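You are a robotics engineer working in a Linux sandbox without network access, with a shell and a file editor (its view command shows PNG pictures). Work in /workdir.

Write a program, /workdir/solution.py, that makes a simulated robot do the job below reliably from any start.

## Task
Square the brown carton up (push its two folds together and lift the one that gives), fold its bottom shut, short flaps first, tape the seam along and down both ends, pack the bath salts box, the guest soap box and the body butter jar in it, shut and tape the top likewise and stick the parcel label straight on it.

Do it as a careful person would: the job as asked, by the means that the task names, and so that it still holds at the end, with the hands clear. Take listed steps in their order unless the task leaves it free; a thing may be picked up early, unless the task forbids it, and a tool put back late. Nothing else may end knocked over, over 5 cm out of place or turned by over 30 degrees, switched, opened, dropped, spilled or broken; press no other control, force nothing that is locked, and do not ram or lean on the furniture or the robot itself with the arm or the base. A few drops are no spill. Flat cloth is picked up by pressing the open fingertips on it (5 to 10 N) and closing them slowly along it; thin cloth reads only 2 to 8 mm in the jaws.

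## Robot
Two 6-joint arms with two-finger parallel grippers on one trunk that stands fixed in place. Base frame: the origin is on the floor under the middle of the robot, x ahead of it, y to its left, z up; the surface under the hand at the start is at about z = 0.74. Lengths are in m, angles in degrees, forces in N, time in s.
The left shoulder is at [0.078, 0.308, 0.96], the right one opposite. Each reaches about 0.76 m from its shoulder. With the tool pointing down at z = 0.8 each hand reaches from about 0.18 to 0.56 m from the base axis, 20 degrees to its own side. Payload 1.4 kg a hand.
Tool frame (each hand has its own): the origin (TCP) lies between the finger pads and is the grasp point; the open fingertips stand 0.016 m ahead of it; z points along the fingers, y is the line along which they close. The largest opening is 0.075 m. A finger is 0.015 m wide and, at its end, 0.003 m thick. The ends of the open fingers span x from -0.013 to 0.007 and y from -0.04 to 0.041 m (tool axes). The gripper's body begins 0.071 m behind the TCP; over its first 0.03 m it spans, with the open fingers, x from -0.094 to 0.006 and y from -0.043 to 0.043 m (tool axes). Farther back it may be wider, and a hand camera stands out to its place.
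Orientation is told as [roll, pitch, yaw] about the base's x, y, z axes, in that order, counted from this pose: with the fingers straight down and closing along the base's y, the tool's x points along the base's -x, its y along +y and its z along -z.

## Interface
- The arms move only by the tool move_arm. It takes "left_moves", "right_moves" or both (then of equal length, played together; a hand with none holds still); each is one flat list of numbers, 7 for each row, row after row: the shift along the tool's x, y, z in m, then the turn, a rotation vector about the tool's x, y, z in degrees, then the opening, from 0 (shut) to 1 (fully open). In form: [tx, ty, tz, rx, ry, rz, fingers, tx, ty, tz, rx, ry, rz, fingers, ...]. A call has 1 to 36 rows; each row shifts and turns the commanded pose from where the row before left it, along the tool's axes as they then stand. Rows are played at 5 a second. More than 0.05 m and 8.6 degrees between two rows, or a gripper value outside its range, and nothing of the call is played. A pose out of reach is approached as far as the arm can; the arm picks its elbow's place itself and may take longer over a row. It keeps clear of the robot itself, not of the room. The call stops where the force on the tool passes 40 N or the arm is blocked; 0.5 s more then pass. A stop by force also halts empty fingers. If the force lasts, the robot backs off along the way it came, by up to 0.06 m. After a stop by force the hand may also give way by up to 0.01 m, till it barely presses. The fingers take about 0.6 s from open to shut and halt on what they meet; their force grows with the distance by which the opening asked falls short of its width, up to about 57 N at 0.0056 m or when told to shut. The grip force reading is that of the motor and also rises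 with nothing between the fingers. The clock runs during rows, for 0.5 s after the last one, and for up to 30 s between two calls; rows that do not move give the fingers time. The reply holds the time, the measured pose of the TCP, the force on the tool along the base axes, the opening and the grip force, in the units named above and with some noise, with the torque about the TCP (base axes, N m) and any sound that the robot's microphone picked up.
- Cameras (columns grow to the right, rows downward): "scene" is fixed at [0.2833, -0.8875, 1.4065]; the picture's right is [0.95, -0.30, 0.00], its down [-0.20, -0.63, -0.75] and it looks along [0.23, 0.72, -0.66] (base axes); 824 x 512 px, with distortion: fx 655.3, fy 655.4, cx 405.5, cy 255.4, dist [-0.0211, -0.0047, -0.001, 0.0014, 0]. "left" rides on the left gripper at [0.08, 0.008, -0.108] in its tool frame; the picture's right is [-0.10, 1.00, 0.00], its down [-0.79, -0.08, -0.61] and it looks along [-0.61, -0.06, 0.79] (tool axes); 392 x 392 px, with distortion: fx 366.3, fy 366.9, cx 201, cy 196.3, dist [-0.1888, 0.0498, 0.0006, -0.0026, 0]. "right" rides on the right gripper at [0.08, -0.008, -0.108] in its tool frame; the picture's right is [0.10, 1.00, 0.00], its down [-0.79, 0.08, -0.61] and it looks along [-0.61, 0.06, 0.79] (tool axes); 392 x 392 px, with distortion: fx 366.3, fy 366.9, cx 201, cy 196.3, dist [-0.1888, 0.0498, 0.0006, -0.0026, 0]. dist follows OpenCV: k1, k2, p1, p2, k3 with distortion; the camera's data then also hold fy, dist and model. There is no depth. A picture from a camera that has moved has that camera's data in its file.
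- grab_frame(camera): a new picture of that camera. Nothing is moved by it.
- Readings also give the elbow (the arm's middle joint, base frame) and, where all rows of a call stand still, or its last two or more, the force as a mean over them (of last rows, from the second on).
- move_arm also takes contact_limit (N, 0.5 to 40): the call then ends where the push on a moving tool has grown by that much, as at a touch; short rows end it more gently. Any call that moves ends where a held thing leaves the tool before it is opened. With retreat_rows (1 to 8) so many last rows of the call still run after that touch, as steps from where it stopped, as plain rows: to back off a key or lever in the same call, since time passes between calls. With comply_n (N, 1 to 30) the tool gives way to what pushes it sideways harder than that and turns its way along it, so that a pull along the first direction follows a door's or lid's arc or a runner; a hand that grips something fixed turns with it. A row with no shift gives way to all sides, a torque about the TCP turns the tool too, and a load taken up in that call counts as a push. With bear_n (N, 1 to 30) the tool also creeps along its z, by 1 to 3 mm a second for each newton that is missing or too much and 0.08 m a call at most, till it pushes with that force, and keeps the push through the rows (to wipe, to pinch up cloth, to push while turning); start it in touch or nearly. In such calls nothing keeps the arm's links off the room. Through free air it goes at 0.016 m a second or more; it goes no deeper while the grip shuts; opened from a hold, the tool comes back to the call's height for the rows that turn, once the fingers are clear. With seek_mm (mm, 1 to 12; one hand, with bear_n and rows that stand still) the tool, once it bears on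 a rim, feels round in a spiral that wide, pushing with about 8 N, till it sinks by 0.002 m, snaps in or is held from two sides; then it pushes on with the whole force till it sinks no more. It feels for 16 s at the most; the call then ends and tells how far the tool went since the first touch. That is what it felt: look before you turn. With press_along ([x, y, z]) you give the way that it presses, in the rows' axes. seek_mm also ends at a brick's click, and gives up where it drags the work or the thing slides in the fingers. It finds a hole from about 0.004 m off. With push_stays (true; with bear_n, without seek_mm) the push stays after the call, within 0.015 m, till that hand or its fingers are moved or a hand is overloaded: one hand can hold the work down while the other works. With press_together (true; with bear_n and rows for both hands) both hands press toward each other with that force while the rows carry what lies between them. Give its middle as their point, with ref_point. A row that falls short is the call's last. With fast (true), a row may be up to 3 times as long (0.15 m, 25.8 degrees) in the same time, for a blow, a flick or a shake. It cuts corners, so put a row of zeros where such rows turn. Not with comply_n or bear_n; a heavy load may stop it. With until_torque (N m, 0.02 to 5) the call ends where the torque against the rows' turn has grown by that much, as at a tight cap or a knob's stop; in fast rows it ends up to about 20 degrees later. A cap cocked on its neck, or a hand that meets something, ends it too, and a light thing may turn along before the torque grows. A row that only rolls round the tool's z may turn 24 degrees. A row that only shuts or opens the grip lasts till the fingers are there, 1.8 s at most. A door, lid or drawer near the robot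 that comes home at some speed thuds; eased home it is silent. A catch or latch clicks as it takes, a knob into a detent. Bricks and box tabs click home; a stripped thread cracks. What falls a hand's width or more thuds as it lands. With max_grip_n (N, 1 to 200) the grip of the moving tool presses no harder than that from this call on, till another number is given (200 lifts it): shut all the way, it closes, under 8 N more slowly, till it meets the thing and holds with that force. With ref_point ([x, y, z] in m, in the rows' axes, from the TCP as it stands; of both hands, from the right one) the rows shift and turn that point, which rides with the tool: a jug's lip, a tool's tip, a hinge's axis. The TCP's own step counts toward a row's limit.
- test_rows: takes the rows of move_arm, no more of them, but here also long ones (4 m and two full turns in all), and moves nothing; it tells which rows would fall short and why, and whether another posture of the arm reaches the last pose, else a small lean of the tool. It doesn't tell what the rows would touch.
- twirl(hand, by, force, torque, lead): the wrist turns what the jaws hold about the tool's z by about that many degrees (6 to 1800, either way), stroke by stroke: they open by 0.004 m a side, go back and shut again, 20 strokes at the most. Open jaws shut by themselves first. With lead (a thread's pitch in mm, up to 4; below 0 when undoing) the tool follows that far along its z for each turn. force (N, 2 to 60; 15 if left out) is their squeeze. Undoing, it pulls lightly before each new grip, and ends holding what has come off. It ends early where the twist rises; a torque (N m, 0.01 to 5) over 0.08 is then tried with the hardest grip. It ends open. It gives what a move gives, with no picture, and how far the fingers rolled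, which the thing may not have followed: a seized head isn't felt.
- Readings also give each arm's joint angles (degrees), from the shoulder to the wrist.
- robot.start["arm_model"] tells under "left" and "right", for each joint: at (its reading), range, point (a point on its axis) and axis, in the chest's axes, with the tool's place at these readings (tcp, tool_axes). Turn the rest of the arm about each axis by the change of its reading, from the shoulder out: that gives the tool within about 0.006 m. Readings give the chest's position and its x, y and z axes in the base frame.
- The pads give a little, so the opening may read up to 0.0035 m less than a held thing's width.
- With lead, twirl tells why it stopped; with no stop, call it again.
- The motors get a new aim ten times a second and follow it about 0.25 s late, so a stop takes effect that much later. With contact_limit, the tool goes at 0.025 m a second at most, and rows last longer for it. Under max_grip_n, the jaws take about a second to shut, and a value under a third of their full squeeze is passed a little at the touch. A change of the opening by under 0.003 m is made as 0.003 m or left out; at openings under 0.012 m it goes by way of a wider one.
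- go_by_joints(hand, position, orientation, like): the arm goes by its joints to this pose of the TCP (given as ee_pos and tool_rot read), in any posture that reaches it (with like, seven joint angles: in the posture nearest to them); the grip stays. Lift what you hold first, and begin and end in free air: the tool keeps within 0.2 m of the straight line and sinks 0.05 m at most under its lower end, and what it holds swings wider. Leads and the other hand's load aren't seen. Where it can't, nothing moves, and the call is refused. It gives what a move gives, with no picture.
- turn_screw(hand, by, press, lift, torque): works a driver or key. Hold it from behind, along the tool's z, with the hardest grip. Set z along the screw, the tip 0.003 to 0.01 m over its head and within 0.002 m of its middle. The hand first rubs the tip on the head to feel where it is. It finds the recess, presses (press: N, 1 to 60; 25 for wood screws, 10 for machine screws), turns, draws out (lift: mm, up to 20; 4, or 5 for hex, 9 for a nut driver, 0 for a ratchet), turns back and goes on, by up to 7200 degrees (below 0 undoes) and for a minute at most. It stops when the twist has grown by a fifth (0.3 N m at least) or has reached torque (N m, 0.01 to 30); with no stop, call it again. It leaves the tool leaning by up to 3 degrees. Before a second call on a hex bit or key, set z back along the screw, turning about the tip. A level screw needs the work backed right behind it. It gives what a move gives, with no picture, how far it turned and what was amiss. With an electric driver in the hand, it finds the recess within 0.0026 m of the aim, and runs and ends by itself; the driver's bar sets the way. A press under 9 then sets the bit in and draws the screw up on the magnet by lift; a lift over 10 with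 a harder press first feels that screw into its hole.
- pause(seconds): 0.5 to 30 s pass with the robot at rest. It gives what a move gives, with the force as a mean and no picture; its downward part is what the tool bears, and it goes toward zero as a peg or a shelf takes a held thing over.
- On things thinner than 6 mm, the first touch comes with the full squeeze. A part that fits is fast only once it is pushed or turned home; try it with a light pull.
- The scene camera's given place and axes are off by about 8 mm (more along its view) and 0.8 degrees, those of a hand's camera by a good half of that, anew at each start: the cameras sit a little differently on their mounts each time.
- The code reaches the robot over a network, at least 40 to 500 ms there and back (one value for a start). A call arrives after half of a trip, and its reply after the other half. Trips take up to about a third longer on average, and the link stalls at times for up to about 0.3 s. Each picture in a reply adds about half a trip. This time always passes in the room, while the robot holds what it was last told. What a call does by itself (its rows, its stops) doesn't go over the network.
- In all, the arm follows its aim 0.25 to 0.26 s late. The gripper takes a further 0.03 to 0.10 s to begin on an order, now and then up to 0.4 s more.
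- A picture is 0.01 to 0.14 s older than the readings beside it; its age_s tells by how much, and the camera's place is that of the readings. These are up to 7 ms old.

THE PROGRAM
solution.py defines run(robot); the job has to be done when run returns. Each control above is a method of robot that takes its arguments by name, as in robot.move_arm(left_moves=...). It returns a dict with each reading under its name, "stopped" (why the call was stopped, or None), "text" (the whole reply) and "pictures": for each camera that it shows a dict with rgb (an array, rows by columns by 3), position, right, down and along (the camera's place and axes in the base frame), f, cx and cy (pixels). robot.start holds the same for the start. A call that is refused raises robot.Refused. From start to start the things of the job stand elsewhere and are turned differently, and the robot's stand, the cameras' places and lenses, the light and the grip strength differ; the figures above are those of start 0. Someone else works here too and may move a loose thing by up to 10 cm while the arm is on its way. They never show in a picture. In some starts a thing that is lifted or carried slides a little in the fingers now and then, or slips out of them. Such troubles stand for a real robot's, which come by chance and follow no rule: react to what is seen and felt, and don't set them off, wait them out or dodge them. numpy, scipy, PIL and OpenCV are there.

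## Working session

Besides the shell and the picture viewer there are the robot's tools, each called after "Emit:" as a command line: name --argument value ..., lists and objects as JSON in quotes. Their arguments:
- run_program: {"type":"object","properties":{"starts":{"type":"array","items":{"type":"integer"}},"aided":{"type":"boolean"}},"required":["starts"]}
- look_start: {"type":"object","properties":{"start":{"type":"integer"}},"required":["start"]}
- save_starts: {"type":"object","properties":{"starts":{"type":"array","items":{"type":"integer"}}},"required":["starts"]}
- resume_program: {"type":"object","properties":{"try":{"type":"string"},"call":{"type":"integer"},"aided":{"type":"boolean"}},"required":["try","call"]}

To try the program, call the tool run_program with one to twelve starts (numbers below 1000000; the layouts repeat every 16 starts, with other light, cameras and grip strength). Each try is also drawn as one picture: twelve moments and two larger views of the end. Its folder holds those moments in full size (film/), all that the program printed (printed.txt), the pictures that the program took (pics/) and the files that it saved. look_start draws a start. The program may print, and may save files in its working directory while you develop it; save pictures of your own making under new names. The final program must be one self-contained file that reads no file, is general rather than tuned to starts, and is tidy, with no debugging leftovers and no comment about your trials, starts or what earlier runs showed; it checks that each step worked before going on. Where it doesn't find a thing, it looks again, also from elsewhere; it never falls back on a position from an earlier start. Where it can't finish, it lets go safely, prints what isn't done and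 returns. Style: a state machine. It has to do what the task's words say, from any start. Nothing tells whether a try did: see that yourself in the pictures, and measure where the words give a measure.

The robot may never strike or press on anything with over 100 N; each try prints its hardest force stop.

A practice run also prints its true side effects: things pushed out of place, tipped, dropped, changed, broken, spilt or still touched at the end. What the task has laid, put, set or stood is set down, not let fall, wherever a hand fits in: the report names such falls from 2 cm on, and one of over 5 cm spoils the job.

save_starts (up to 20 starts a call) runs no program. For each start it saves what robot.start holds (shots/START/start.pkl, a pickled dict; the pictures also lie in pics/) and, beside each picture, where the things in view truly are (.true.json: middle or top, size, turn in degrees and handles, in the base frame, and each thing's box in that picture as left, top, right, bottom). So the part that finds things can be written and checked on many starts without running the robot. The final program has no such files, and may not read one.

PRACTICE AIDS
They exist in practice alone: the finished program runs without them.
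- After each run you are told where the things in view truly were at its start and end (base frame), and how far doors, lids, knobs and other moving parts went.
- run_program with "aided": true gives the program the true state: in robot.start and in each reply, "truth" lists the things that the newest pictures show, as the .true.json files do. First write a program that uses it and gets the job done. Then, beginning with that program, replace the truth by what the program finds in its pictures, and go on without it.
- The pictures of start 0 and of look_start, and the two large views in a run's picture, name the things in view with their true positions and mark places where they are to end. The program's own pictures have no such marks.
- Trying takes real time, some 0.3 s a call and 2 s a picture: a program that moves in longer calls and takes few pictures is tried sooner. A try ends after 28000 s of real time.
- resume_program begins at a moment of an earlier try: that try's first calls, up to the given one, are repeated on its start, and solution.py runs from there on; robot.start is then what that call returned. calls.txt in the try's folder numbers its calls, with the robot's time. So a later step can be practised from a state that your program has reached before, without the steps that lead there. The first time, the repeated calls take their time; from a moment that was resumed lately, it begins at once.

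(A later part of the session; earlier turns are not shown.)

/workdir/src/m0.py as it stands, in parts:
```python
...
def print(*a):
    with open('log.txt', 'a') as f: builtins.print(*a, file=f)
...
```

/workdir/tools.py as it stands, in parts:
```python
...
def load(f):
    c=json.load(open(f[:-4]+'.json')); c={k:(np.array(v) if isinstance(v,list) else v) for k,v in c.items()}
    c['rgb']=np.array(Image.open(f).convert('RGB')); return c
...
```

```bash
cd /workdir && ls -la . src exp && cat b.sh last.sh
```

```text
.:
total 84
drwxr-xr-x 10 agent agent  4096 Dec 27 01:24 .
drwxr-xr-x 22 root  root   4096 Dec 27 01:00 ..
drwxr-xr-x  2 agent agent  4096 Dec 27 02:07 __pycache__
-rwxr-xr-x  1 agent agent   425 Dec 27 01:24 b.sh
drwxr-xr-x  2 agent agent  4096 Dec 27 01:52 exp
-rwxr-xr-x  1 agent agent   301 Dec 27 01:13 last.sh
-rw-r--r--  1 agent agent  9479 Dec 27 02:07 lib0.py
-rwxr-xr-x  1 agent agent   764 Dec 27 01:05 mont.py
drwxr-xr-x  2 agent agent  4096 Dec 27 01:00 pics
drwxr-xr-x 28 agent agent  4096 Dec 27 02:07 runs
drwxr-xr-x 18 agent agent  4096 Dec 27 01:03 shots
-rw-r--r--  1 agent agent 10740 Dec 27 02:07 solution.py
drwxr-xr-x  2 agent agent  4096 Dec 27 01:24 src
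drwxr-xr-x  3 agent agent  4096 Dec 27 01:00 start0
-rw-r--r--  1 agent agent  1358 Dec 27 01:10 tools.py
drwxr-xr-x  2 agent agent  4096 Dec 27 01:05 v

exp:
total 64
drwxr-xr-x  2 agent agent 4096 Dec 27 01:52 .
drwxr-xr-x 10 agent agent 4096 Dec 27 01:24 ..
-rw-r--r--  1 agent agent 1128 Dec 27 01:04 e1.py
-rw-r--r--  1 agent agent  446 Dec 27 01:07 e2.py
-rw-r--r--  1 agent agent  252 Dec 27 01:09 e3.py
-rw-r--r--  1 agent agent   93 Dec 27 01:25 e4.py
-rw-r--r--  1 agent agent 1157 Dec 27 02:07 f1.py
-rw-r--r--  1 agent agent  608 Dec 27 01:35 ik1.py
-rw-r--r--  1 agent agent  916 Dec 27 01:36 ik2.py
-rw-r--r--  1 agent agent  831 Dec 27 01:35 lay.py
-rw-r--r--  1 agent agent 1740 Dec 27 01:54 sq.py
-rw-r--r--  1 agent agent  775 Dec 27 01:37 t1.py
-rw-r--r--  1 agent agent 1251 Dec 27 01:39 t2.py
-rw-r--r--  1 agent agent  743 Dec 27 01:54 t3.py
-rw-r--r--  1 agent agent  532 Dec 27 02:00 t4.py
-rw-r--r--  1 agent agent  618 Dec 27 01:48 turn.py

src:
total 28
drwxr-xr-x  2 agent agent 4096 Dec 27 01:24 .
drwxr-xr-x 10 agent agent 4096 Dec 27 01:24 ..
-rw-r--r--  1 agent agent  492 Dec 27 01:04 base0.py
-rw-r--r--  1 agent agent 2155 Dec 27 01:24 c0.py
-rw-r--r--  1 agent agent 1545 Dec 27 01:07 k0.py
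-rw-r--r--  1 agent agent 5381 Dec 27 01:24 m0.py
#!/bin/bash
# b.sh [-m runs/NNN/mark_x.pkl] files
cd /workdir; H="MARK=None"
if [ "$1" = -m ]; then H="MARK='$(python3 -c "print(open('$2','rb').read().hex())")'"; shift; shift; fi
(cat src/base0.py src/k0.py src/m0.py src/c0.py; echo "$H"; cat "$@") > solution.py; python3 -m py_compile solution.py
cat src/base0.py src/k0.py src/m0.py src/c0.py | grep -v -e '^import builtins' -e '^def print' -e "open('log.txt'" > lib0.py
#!/bin/bash
# last.sh cam cols scale [sed-range]
cd /workdir; d=$(ls -d runs/* | tail -1); cat $d/log.txt | sed -e "s/\['stops so far[^]]*\]//" -e 's/  */ /g' | cut -c1-${W:-220}; tail -5 $d/printed.txt | cut -c1-200
[ -n "$1" ] && ./mont.py v/a.png $2 $3 $(ls $d/pics/*$1.png | sed -n "${4:-2,\$p}")
```

```bash
cd /workdir && cat src/base0.py src/k0.py src/m0.py src/c0.py exp/sq.py exp/turn.py
```

```text
import math
import time

import cv2
import numpy as np
from scipy.optimize import least_squares
from scipy.spatial.transform import Rotation

DOWN = np.diag([-1.0, 1.0, -1.0])
def rot(v): return Rotation.from_rotvec(np.radians(v)).as_matrix()
def rotvec(R): return np.degrees(Rotation.from_matrix(R).as_rotvec())
def rpy(r, p, y): return Rotation.from_euler('xyz', [r, p, y], degrees=True).as_matrix() @ DOWN
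def to_rpy(R): return Rotation.from_matrix(R @ DOWN).as_euler('xyz', degrees=True)
UPPER, FORE, FORE_BEND, WRIST, SHOULDER_OUT, SHOULDER_Z = 0.264, 0.2522, 13.76, 0.074, 0.02, 0.96
TCP_FROM_WRIST = np.array([0.044, 0.0, 0.1663])
LIMITS = np.array([[-148, 173], [-88, 118], [2, 175], [-88, 88], [2, 178], [-118, 118]], float)
def unit(v):
    v = np.asarray(v, float); return v / np.linalg.norm(v)
def joints_for(side, p, R):
    """six joint angles or None"""
    s = 1 if side == 'left' else -1
    w = np.asarray(p) - R @ TCP_FROM_WRIST - [0.06, 0.3 * s, SHOULDER_Z]
    az = math.atan2(w[1], w[0])
    out = np.array([math.cos(az), math.sin(az), 0]); lat = np.array([-out[1], out[0], 0])
    z = R[:, 2]
    pitch = math.atan2(z @ out, z[2]) % (2 * math.pi)
    swing = math.degrees(math.asin(np.clip(z @ lat, -1, 1)))
    r = w @ out - SHOULDER_OUT - WRIST * math.sin(pitch); h = w[2] - WRIST * math.cos(pitch)
    c = (r * r + h * h - UPPER ** 2 - FORE ** 2) / (2 * UPPER * FORE)
    if abs(c) > 1: return None
    bend = math.acos(c)
    sh = math.atan2(r, h) - math.atan2(FORE * math.sin(bend), UPPER + FORE * c)
    q2 = math.degrees(sh); q3 = math.degrees(bend) + FORE_BEND
    y0 = unit(lat - z * (z @ lat)); x0 = np.cross(y0, z)
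    roll = math.degrees(math.atan2(R[:, 0] @ y0, R[:, 0] @ x0))
    return np.array([-s * math.degrees(az), q2, q3, math.degrees(pitch) - q2 - q3, 90 + s * swing, -s * roll])
def margin(side, p, R):
    q = joints_for(side, p, R)
    if q is None: return -99.0
    m = np.minimum(q - LIMITS[:, 0], LIMITS[:, 1] - q); m[2] = min(q[2] - FORE_BEND - 8, 175 - q[2])
    return float(m.min())
np.set_printoptions(precision=4, suppress=True, linewidth=200)
def I(a): return '('+','.join(str(int(round(x))) for x in a)+')'
class Arm:
    def __init__(s, side, r):
        s.side = side; s.p, s.R = np.zeros(3), np.eye(3); s.read(r); s.cp, s.cR, s.g = s.p.copy(), s.R.copy(), 1.0
    def read(s, r):
        h = s.side
        if h + '_ee_pos' not in r: return
        s.p = np.array(r[h + '_ee_pos']); s.R = rpy(*r[h + '_tool_rot']); s.f = np.array(r[h + '_wrist_force'])
        s.tq = np.array(r[h + '_torque']); s.width = r[h + '_gripper_width']; s.gf = r[h + '_grip_force']; s.q = r[h + '_joint angles']
    def __repr__(s):
        return f'{s.side[0].upper()} p{I(s.p*1000)} e{I((s.p-s.cp)*1000)} eR{I(rotvec(s.R@s.cR.T))} f{I(s.f)} w{s.width*1000:.0f}'
class Bot:
    def __init__(s, robot):
        s.robot = robot; r = robot.start; s.last = r; s.n = 0
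        s.L, s.R = Arm('left', r), Arm('right', r); s.truth = {}
        s.take(r)
    def take(s, r):
        s.L.read(r); s.R.read(r); s.last = r
        for t in r.get('truth', []): s.truth[t['name']] = t
        return r
    def grab(s, cam):
        s.n += 1
        return s.take(s.robot.grab_frame(camera=cam))['pictures'][cam]
    def go(s, L=None, R=None, step=0.035, ang=7, quiet=False, **kw):
        """L, R: lists of (p, R, g) way points; None keeps"""
        jobs = [(a, list(w) if isinstance(w, list) else [w]) for a, w in ((s.L, L), (s.R, R)) if w is not None]
        poses = {a.side: [(a.cp, a.cR, a.g)] for a, _ in jobs}
        for k in range(len(jobs[0][1])):
            n = 1; ends = {}
            for a, w in jobs:
                p0, R0, g0 = poses[a.side][-1]; e = tuple(w[k]) + (None,) * (3 - len(w[k]))
                e = (p0 if e[0] is None else np.array(e[0], float), R0 if e[1] is None else e[1], g0 if e[2] is None else e[2]); ends[a.side] = e
                n = max(n, math.ceil(np.linalg.norm(e[0] - p0) / step), math.ceil(np.linalg.norm(rotvec(R0.T @ e[1])) / ang))
            for a, w in jobs:
                p0, R0, g0 = poses[a.side][-1]; p1, R1, g1 = ends[a.side]; rv = rotvec(R0.T @ R1)
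                poses[a.side] += [(p0 + (p1 - p0) * i / n, R0 @ rot(rv * i / n), g1) for i in range(1, n + 1)]
        N = len(poses[jobs[0][0].side]) - 1
        for a, _ in jobs:
            m = min(margin(a.side, p, R_) for p, R_, g in poses[a.side][1:])
            if m < 1: print('  !! margin', a.side, round(m))
            hits = {}; B = boxes_from_truth(s.truth)
            for p, R_, g in poses[a.side][1:]:
                for k, d in near(p, R_, g, B, 0.006).items(): hits[k] = min(hits.get(k, 1), round(d * 1000))
            if hits: print('  !! near', a.side, hits)
        for i0 in range(0, N, 36):
            args = {}
            for a, _ in jobs:
                P = poses[a.side]; rows = []
                for i in range(i0, min(N, i0 + 36)):
                    rows += [*(P[i][1].T @ (P[i + 1][0] - P[i][0])), *rotvec(P[i][1].T @ P[i + 1][1]), P[i + 1][2]]
                args[a.side + '_moves'] = [float(x) for x in rows]
            s.n += 1
            r = s.take(s.robot.move_arm(**args, **kw))
            short = 'out of reach' in r['text']
            for a, _ in jobs:
                a.cp, a.cR, a.g = poses[a.side][min(N, i0 + 36)]
            if not quiet:
                extra = [l for l in r['text'].split('\n') if not l.startswith(('time', 'left_', 'right_', 'chest', 'left joints', 'right joints', 'stops so far'))]
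                print(f'#{s.n} t{r["time"]}', *[a for a, _ in jobs], r['stopped'] or '', extra or '')
            if r['stopped'] or short:
                for a, _ in jobs: a.cp, a.cR = a.p.copy(), a.R.copy()
                return False
        return True
    def mark(s, name, **kw):
        import pickle
        st = dict(kw, truth=s.truth, n=s.n, cmd={a.side: (a.cp, a.cR, a.g) for a in (s.L, s.R)})
        pickle.dump(st, open(f'mark_{name}.pkl', 'wb')); print('MARK', name, s.n)
    def restore(s, hexed):
        import pickle
        st = pickle.loads(bytes.fromhex(hexed)); s.truth = {**st['truth'], **s.truth}; s.n = st['n']
        for a in (s.L, s.R): a.cp, a.cR, a.g = st['cmd'][a.side]
        return st
    def wait(s, t):
        s.n += 1; s.take(s.robot.pause(seconds=t))
    def look(s):
        s.grab('scene'); s.carton()
    def carton(s):
        T = s.truth
        out = []
        for n, t in T.items():
            if n.startswith('brown carton ') and 'now' in t: out.append(f"{''.join(w[0] for w in n.split()[2:])}={t['now']:.0f}")
        c = T.get('brown carton', {})
        print('   carton', I(np.array(c.get('centre',[0]))*1000), c.get('yaw'), c.get('tilt'), ' '.join(o for o in sorted(out) if not o.endswith(('=0','=-0'))))
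def aim(z, y=None, x=None):
    """tool axes from finger direction and a closing direction (or the tool's x)"""
    z = unit(z)
    if y is None: y = np.cross(z, x)
    y = unit(np.asarray(y, float) - z * (z @ y)); return np.column_stack([np.cross(y, z), y, z])
import builtins
def print(*a):
    with open('log.txt', 'a') as f: builtins.print(*a, file=f)
Z = np.array([0, 0, 1.0])
def tcp(tip, R, off=(0, 0, 0.016)): return np.asarray(tip, float) - R @ np.asarray(off, float)
def hv(deg): return np.array([math.cos(math.radians(deg)), math.sin(math.radians(deg)), 0])
def sind(a): return math.sin(math.radians(a))
def cosd(a): return math.cos(math.radians(a))
def hand_points(g):
    """points on the hand in tool axes: (fingers, rest)"""
    h = 0.0375 * g
    fin = [(x, s * (h + t), z) for s in (-1, 1) for z, t, x0 in ((0.016, 0.003, -0.008), (-0.005, 0.010, -0.027), (-0.03, 0.019, -0.05), (-0.055, 0.028, -0.07)) for x in (0.006, x0)]
    fin += [(-0.094, s * (h + 0.012), -0.056) for s in (-1, 1)]
    rest = [(x, y, z) for x in (0.006, -0.044, -0.094) for y in (-0.045, 0, 0.045) for z in (-0.06, -0.09)]
    rest += [(-0.044 + 0.032 * math.cos(a), 0.032 * math.sin(a), z) for a in np.arange(6) * math.pi / 3 for z in (-0.12, -0.16, -0.2)]
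    cam = [(0.093 + dx, dy, -0.124 + dz) for dx, dz in ((0.017, 0), (-0.017, 0), (0, 0.017), (0, -0.017)) for dy in (-0.018, 0.018)] + [(x, 0, -0.12) for x in (0.01, 0.03, 0.055)]
    return np.array(fin), np.array(rest), np.array(cam)
def box_dist(P, box):
    c, A, half = box
    d = np.abs((P - c) @ A) - half
    return np.linalg.norm(np.maximum(d, 0), axis=-1) + np.minimum(d.max(-1), 0)
def boxes_from_truth(T):
    out = {}
    for n, t in T.items():
        if 'size' in t and 'centre' in t and not n.startswith('brown') and t['centre'][2] > 0.73:
            c, A, h = np.array(t['centre']), rot([0, 0, t['yaw']]), np.array(t['size']) / 2
            if n == 'blue tape gun':
                out['roll'] = (c + A @ [0.024, 0.007, 0], A, np.array([0.05, 0.05, 0.029])); out['handle'] = (c + A @ [-0.094, -0.017, 0], A, np.array([0.06, 0.014, 0.018]))
                out['roller'] = (c + A @ [0.13, -0.04, 0], A, np.array([0.023, 0.023, 0.029]))
            elif n == 'carton leaflet':
                B = A @ rot([-20, 0, 0]); out['leaflet'] = (c + A @ [0, -0.048, 0], B, np.array([0.21, 0.003, 0.141]))
            else: out[n.split()[-1] + n[0]] = (c, A, h)
    return out
def near(p, R, g, boxes, limit=0.012):
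    out = {}
    for part, P in zip(('fin', 'body', 'cam'), hand_points(g)):
        P = p + P @ R.T
        for n, bx in boxes.items():
            d = box_dist(P, bx).min()
            if d < limit: out[part + '-' + n] = d
        if part != 'fin' and P[:, 2].min() < 0.74 + limit: out[part + '-table'] = P[:, 2].min() - 0.74
    return out
def square(b):
    c=b.truth['brown carton']; u=hv(c['yaw']); v=np.cross(Z,u); O=np.array(c['centre'])-0.12*u-0.02*v; O[2]=0.74
    RL=aim(-Z+0.55*u+0.45*v,-u)
    RR=aim(-Z-0.15*u+0.35*v,x=-u)
    F=O+0.41*u; H=O+0.24*u-0.015*u
    pl=O-0.010*u
    off=(0.006,0,0.016)
    b.go(L=(tcp(pl+0.12*Z,RL),RL,0),R=(tcp(F+0.015*u+0.12*Z,RR,off),RR,0),quiet=True)
    b.go(L=(tcp(pl+0.02*Z,RL),),R=(tcp(F+0.015*u+0.02*Z,RR,off),),quiet=True)
    b.go(L=(tcp(pl-0.012*Z,RL),),R=(tcp(F+0.015*u+0.001*Z,RR,off),),step=0.006,quiet=True)
    b.go(R=(tcp(F-0.03*u+0.001*Z,RR,off),),step=0.006,quiet=True)
    b.go(L=(tcp(pl-0.012*Z+0.018*u,RL),),R=(tcp(F-0.10*u+0.035*Z-0.012*v,RR,off),),step=0.006)
    b.go(L=(tcp(pl-0.005*Z,RL),),R=(tcp(F-0.06*u+0.05*Z,RR,off),),step=0.01)
    b.look()
    ways=[]
    for a in (30,45,60,72):
        R=aim(-Z-(0.15-a/200)*u+(0.35+a/300)*v,x=-u)
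        ways.append((tcp(H-0.015*u+0.17*(cosd(a)*u+sind(a)*Z)-(0.005+a*0.0002)*Z,R,off),R))
    b.go(R=ways,step=0.01); b.look()
    R=aim(-Z+0.25*u+0.6*v,x=-u)
    def arc(a,dz=0.024,du=0.012): return (tcp(H-du*u+0.17*(cosd(a)*u+sind(a)*Z)-dz*Z,R,off),R)
    RL=aim(-Z+0.75*u+0.45*v,-u)
    b.go(L=(tcp(O-0.003*u,RL),RL),R=arc(82),step=0.01)
    b.go(R=arc(94),step=0.01); b.look()
    b.go(L=[(b.L.cp-0.03*u+0.04*Z,),(b.L.cp-0.2*u+0.2*Z-0.05*v,)],quiet=True)
    b.go(R=[arc(110),arc(125)],step=0.01); b.look()
    p0=b.R.cp.copy()
    def at(a,du):
        p=p0+du*u; p[2]=p0[2]+0.17*(sind(a)-sind(125)); return (p,)
    b.go(R=[at(140,0.02),at(150,0.04),at(158,0.05)],step=0.008); b.look()
    b.go(R=[at(a,0.05+0.17*(cosd(a)-cosd(158))) for a in (145,130,115,100)],step=0.015,quiet=True)
    b.go(R=(b.R.cp+0.04*Z+0.02*u,),quiet=True); b.look()
    b.mark('square')
def clamp(side,c,u,p,inc,press,g=0.8):
    s=-1 if side=='left' else 1
    v=np.cross(Z,u); d=v*cosd(p)-Z*sind(p)
    R=aim(d*cosd(inc)-s*u*sind(inc),x=-u)
    return (tcp(c+s*u*(0.12-press),R,(0.006 if s>0 else -0.008,0,0.016)),R,g)
def both(c,u,p,press,inc=(72,58),g=0.8):
    return clamp('left',c,u,p,inc[0],press,g),clamp('right',c,u,p,inc[1],press,g)
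def go2(b,ways,**kw):
    return b.go(L=[w[0] for w in ways],R=[w[1] for w in ways],**kw)
def state(b):
    T=b.truth
    print('  ',' '.join(f"{''.join(w[0] for w in n.split()[2:])}{I(np.array(t['centre'])*1000)}" for n,t in T.items() if n.endswith(' wall')))
```

View /workdir/start0/pics/000_scene.png

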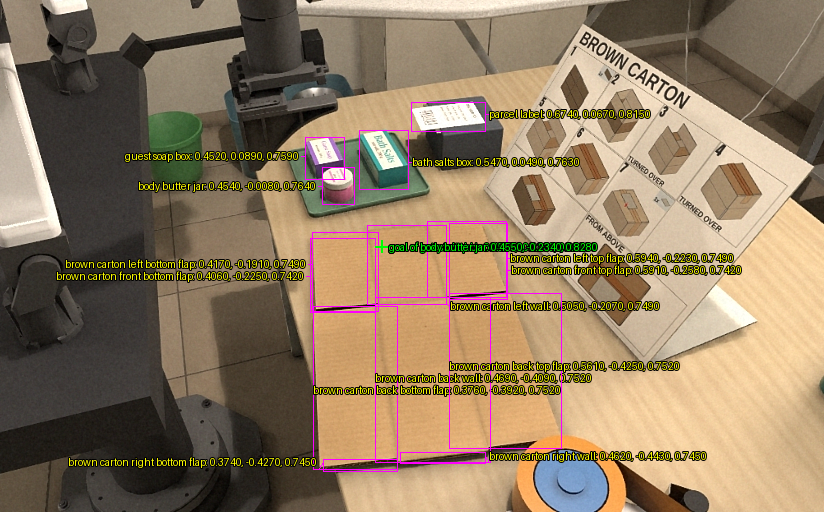

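```bash
cd /workdir && python3 - <<'E'
import json,glob
for f in sorted(glob.glob('shots/5/**/*true.json',recursive=True)):
    print(f)
f=[f for f in glob.glob('shots/5/**/*true.json',recursive=True) if 'scene' in f][0]
d=json.load(open(f))
for t in (d if isinstance(d,list) else d.get('things',d)): print(t)
E
cat exp/lay.py; cat tools.py; nproc; free -g; python3 -c "import mujoco" 
```

```text
shots/5/pics/000_left.true.json
shots/5/pics/000_right.true.json
shots/5/pics/000_scene.true.json
{'name': 'brown carton', 'centre': [0.511, -0.173, 0.742], 'size': [0.24, 0.101, 0.004], 'yaw': -94.0, 'tilt': 0, 'foot_top_z': [0.74, 0.743]}
{'name': 'bath salts box', 'centre': [0.54, 0.1, 0.763], 'size': [0.12, 0.052, 0.038], 'yaw': -90.0, 'tilt': 0, 'foot_top_z': [0.744, 0.782], 'box': [336, 143, 381, 196]}
{'name': 'brown carton inside', 'top': [0.466, -0.17, 0.828], 'size': [0.228, 0.158], 'yaw': -94.0}
{'name': 'guest soap box', 'centre': [0.445, 0.142, 0.759], 'size': [0.078, 0.05, 0.03], 'yaw': -90.0, 'tilt': 0, 'foot_top_z': [0.744, 0.774], 'box': [305, 180, 329, 192]}
{'name': 'body butter jar', 'centre': [0.445, 0.045, 0.764], 'size': [0.05, 0.05, 0.04], 'yaw': -90.0, 'tilt': 0, 'foot_top_z': [0.744, 0.784], 'box': [316, 185, 340, 214]}
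{'name': 'parcel label', 'centre': [0.684, 0.07, 0.815], 'size': [0.076, 0.114, 0.0], 'yaw': -90.0, 'tilt': 0, 'foot_top_z': [0.814, 0.816], 'box': [392, 121, 454, 159]}
{'name': 'brown carton left bottom flap', 'centre': [0.424, -0.132, 0.749], 'handles': [[0.387, -0.157, 0.75]], 'moves': 'turns', 'axis': [-0.07, -1.0, 0.03], 'pivot': [0.467, -0.135, 0.749], 'now': 0.0, 'shut_open': [90.0, 0.0], 'box': [320, 232, 390, 306]}
{'name': 'brown carton front bottom flap', 'centre': [0.417, -0.166, 0.742], 'handles': [[0.385, -0.125, 0.742]], 'moves': 'turns', 'axis': [0.07, 1.0, 0.0], 'pivot': [0.46, -0.169, 0.742], 'now': 0.0, 'shut_open': [90.0, 0.0], 'box': [318, 246, 388, 339]}
{'name': 'brown carton back bottom flap', 'centre': [0.406, -0.336, 0.752], 'handles': [[0.369, -0.373, 0.752]], 'moves': 'turns', 'axis': [-0.07, -1.0, 0.0], 'pivot': [0.449, -0.339, 0.752], 'now': 0.0, 'shut_open': [90.0, 0.0], 'box': [347, 293, 442, 416]}
{'name': 'brown carton left wall', 'centre': [0.513, -0.138, 0.749], 'moves': 'turns', 'axis': [-1.0, 0.07, 0.0], 'pivot': [0.508, -0.222, 0.75], 'now': 2.0, 'shut_open': [90.0, 0.0], 'box': [359, 217, 435, 292]}
{'name': 'brown carton right bottom flap', 'centre': [0.408, -0.371, 0.745], 'handles': [[0.375, -0.342, 0.744]], 'moves': 'turns', 'axis': [0.07, 1.0, -0.03], 'pivot': [0.451, -0.374, 0.745], 'now': -0.0, 'shut_open': [90.0, 0.0], 'box': [398, 397, 442, 416]}
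{'name': 'brown carton back wall', 'centre': [0.5, -0.342, 0.752], 'moves': 'turns', 'axis': [-1.0, 0.07, 0.0], 'pivot': [0.492, -0.462, 0.75], 'now': 178.0, 'shut_open': [90.0, 0.0], 'box': [388, 275, 496, 399]}
{'name': 'brown carton right wall', 'centre': [0.497, -0.377, 0.745], 'moves': 'turns', 'axis': [-1.0, 0.07, 0.0], 'pivot': [0.503, -0.292, 0.743], 'now': 2.0, 'shut_open': [90.0, 0.0], 'box': [445, 379, 493, 399]}
{'name': 'brown carton left top flap', 'centre': [0.603, -0.144, 0.749], 'handles': [[0.638, -0.146, 0.749]], 'moves': 'turns', 'axis': [0.07, 1.0, -0.03], 'pivot': [0.56, -0.141, 0.749], 'now': 0.0, 'shut_open': [90.0, 0.0], 'box': [401, 207, 474, 275]}
{'name': 'brown carton front top flap', 'centre': [0.605, -0.179, 0.742], 'handles': [[0.639, -0.181, 0.742]], 'moves': 'turns', 'axis': [-0.07, -1.0, 0.0], 'pivot': [0.561, -0.176, 0.742], 'now': 0.0, 'shut_open': [90.0, 0.0], 'box': [437, 208, 475, 276]}
{'name': 'toiletries tray', 'centre': [0.49, 0.1, 0.745], 'size': [0.2, 0.21, 0.011], 'yaw': -90.0, 'tilt': 0, 'foot_top_z': [0.74, 0.751], 'box': [302, 139, 399, 229]}
import sys; sys.path.insert(0,'/workdir')
from tools import *
def truth(s):
    T={}
    for cam in ('left','right','scene'):
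        J=json.load(open(f'/workdir/shots/{s}/pics/000_{cam}.true.json'))
        for t in (J if isinstance(J,list) else J.get('things',J)): T[t['name']]=t
    return T
if __name__=='__main__':
    names=set()
    for s in range(16):
        T=truth(s); names|=set(T)
        f=lambda n:(I(np.array(T[n]['centre'][:2])*1000)+str(int(T[n]['yaw']))) if n in T else '-'
        c=json.load(open(f'/workdir/shots/{s}/pics/000_scene.json'))
        print(s,'cart',f('brown carton'),'salts',f('bath salts box'),'soap',f('guest soap box'),'jar',f('body butter jar'),'lab',f('parcel label'),'gun',f('blue tape gun'),'cam',I(np.array(c['position'])*100))
    print([n for n in names if not n.startswith('brown')])
from lib0 import *
import json,glob,os,pickle
from PIL import Image, ImageDraw
def load(f):
    c=json.load(open(f[:-4]+'.json')); c={k:(np.array(v) if isinstance(v,list) else v) for k,v in c.items()}
    c['rgb']=np.array(Image.open(f).convert('RGB')); return c
def proj(c,P):
    d=np.asarray(P,float)-c['position']; z=d@c['along']; x=d@c['right']/z; y=d@c['down']/z
    k1,k2,p1,p2,k3=c['dist']; r2=x*x+y*y; s=1+k1*r2+k2*r2*r2
    return np.stack([c['cx']+c['f']*(x*s+2*p1*x*y+p2*(r2+2*x*x)), c['cy']+c['fy']*(y*s+p1*(r2+2*y*y)+2*p2*x*y)],-1)
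def rect(c,o,u,v,ur,vr,res=0.0004,grid=0.02):
    a=np.arange(ur[0],ur[1],res); b=np.arange(vr[0],vr[1],res)
    P=np.asarray(o)+a[None,:,None]*np.asarray(u)+b[:,None,None]*np.asarray(v)
    m=proj(c,P).astype(np.float32); im=cv2.remap(c['rgb'],m[...,0],m[...,1],cv2.INTER_CUBIC)
    if grid:
        for t in np.arange(math.ceil(ur[0]/grid),ur[1]/grid):
            x=int((t*grid-ur[0])/res); im[::4,min(x,im.shape[1]-1)]=(255,255,0) if t else (255,0,0); cv2.putText(im,f'{t*grid*100:.0f}',(x+2,12),0,0.4,(0,255,255))
        for t in np.arange(math.ceil(vr[0]/grid),vr[1]/grid):
            y=int((t*grid-vr[0])/res); im[min(y,im.shape[0]-1),::4]=(255,255,0) if t else (255,0,0); cv2.putText(im,f'{t*grid*100:.0f}',(2,y-2),0,0.4,(0,255,255))
    return im
def save(im,f='v/a.png'): Image.fromarray(im).save(f)
2
               total        used        free      shared  buff/cache   available
Mem:               3           0           3           0           0           3
Swap:              0           0           0
```

```bash
cd /workdir && ls runs v; for d in runs/00[3-7]*; do echo $d; ls $d/pics | tr '\n' ' '; echo; done; cat exp/e1.py exp/e2.py exp/e3.py; cat mont.py
```

```text
runs:
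002_start5
003_start5
004_start5
005_start0
006_start8
007_start8
008_start8
009_start8
010_start8
011_start8
012_start8
013_start8
014_start8
015_start8
016_start8
017_start8
018_start8
019_start8
020_start8
021_start5
022_start5
023_start5
024_start5
025_start15
026_start5
027_start15

v:
a.png
b.png
board.png
m0.png
m1.png
runs/003_start5
000_left.json 000_left.png 000_right.json 000_right.png 000_scene.json 000_scene.png 003_right.json 003_right.png 006_right.json 006_right.png 009_right.json 009_right.png 013_right.json 013_right.png 016_right.json 016_right.png 020_right.json 020_right.png 023_right.json 023_right.png 
runs/004_start5
000_left.json 000_left.png 000_right.json 000_right.png 000_scene.json 000_scene.png 007_right.json 007_right.png 010_right.json 010_right.png 013_right.json 013_right.png 017_right.json 017_right.png 020_right.json 020_right.png 024_right.json 024_right.png 027_right.json 027_right.png 031_right.json 031_right.png 
runs/005_start0
000_left.json 000_left.png 000_right.json 000_right.png 000_scene.json 000_scene.png 003_scene.json 003_scene.png 006_scene.json 006_scene.png 009_scene.json 009_scene.png 013_scene.json 013_scene.png 016_scene.json 016_scene.png 020_scene.json 020_scene.png 023_scene.json 023_scene.png 026_scene.json 026_scene.png 030_scene.json 030_scene.png 033_scene.json 033_scene.png 
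runs/006_start8
000_left.json 000_left.png 000_right.json 000_right.png 000_scene.json 000_scene.png 005_right.json 005_right.png 006_left.json 006_left.png 008_scene.json 008_scene.png 010_right.json 010_right.png 011_left.json 011_left.png 012_scene.json 012_scene.png 014_scene.json 014_scene.png 016_scene.json 016_scene.png 018_scene.json 018_scene.png 020_scene.json 020_scene.png 022_scene.json 022_scene.png 024_scene.json 024_scene.png 026_scene.json 026_scene.png 028_scene.json 028_scene.png 031_scene.json 031_scene.png 
runs/007_start8
000_left.json 000_left.png 000_right.json 000_right.png 000_scene.json 000_scene.png 005_scene.json 005_scene.png 007_right.json 007_right.png 008_left.json 008_left.png 009_scene.json 009_scene.png 011_scene.json 011_scene.png 013_scene.json 013_scene.png 015_scene.json 015_scene.png 017_scene.json 017_scene.png 019_scene.json 019_scene.png 021_scene.json 021_scene.png 023_scene.json 023_scene.png 025_scene.json 025_scene.png 027_scene.json 027_scene.png 030_scene.json 030_scene.png 
def pose(r, h): return np.array(r[h+'_ee_pos']), rpy(*r[h+'_tool_rot'])
def rows_to(p0,R0,p1,R1,g,step=0.04,ang=7):
    rv=rotvec(R0.T@R1); n=int(max(1,math.ceil(np.linalg.norm(p1-p0)/step),math.ceil(np.linalg.norm(rv)/ang)))
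    out=[];R=R0
    for i in range(n):
        out+=list(R.T@(p1-p0)/n)+list(rv/n)+[g]; R=R@rot(rv/n)
    return [float(x) for x in out]
def run(robot):
    r=robot.start
    print([a for a in dir(robot) if not a.startswith('_')])
    t0=time.time()
    p,R=pose(r,'right')
    for tgt,o in [([0.45,-0.45,1.0],(0,0,0)),([0.45,-0.56,0.98],(0,25,0)),([0.50,-0.56,0.92],(0,30,0)),([0.55,-0.56,0.87],(0,20,0)),([0.50,-0.50,0.86],(0,0,-60)),([0.45,-0.56,0.86],(0,-20,0)),([0.50,-0.3,1.0],(0,-30,0))]:
        rows=rows_to(p,R,np.array(tgt),rpy(*o),1)
        print(robot.test_rows(right_moves=rows)['text'])
        r=robot.move_arm(right_moves=rows)
        p,R=np.array(tgt),rpy(*o)
        print(tgt,o,time.time()-t0, list(r.keys()), list(r['pictures'].keys()))
        print(r['text'])
        g=robot.grab_frame(camera='right'); print(list(g.keys()),g['text'])
    for t in r.get('truth',[]): print(t)
def run(robot):
    b=Bot(robot)
    for i in range(3): b.go(R=(None,))
    for tgt,o in [([0.42,-0.5,0.95],(0,0,0)),([0.50,-0.56,0.88],(0,0,0)),([0.53,-0.56,0.83],(0,-10,0)),([0.5,-0.56,0.85],(0,15,0)),([0.40,-0.58,0.85],(0,15,0)),([0.56,-0.52,0.84],(0,-35,0)),([0.60,-0.52,0.83],(-30,-35,0)),([0.56,-0.45,0.84],(0,-20,-60))]:
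        b.go(R=(tgt,rpy(*o)))
        b.go(R=(None,))
        b.grab('right')
    print(b.truth.get('blue tape gun'))
def run(robot):
    b=Bot(robot)
    for g in (0,1):
      for r in (0,-50,-100,50,100):
        R=rpy(0,-90,0)@rot([0,0,r])
        w=np.array([0.25,-0.56,1.12])
        b.go(R=(w+R@TCP_FROM_WRIST,R,g))
        b.go(R=(None,))
        b.grab('scene')
#!/usr/bin/env python3
"""mont.py out cols scale files... : montage with labels"""
import sys,os
from PIL import Image,ImageDraw
out,cols,sc=sys.argv[1],int(sys.argv[2]),float(sys.argv[3]); fs=sys.argv[4:]
ims=[Image.open(f).convert('RGB') for f in fs]
H=int(max(i.height for i in ims)*sc)
ims=[i.resize((int(i.width*H/i.height),H),Image.LANCZOS) for i in ims]
rows=[list(range(k,min(k+cols,len(ims)))) for k in range(0,len(ims),cols)]
W=max(sum(ims[k].width for k in r) for r in rows)
M=Image.new('RGB',(W,H*len(rows)))
for y,r in enumerate(rows):
    x=0
    for k in r:
        M.paste(ims[k],(x,y*H)); d=ImageDraw.Draw(M); d.rectangle((x,y*H,x+90,y*H+12),fill='black'); d.text((x+2,y*H),os.path.basename(fs[k])[:-4],fill='yellow'); x+=ims[k].width
M.save(out)
```

```bash
cd /workdir && ./mont.py v/a.png 4 1.0 $(ls runs/004_start5/pics/*right.png | sed -n '2,$p')
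```

```text
(no output)
```

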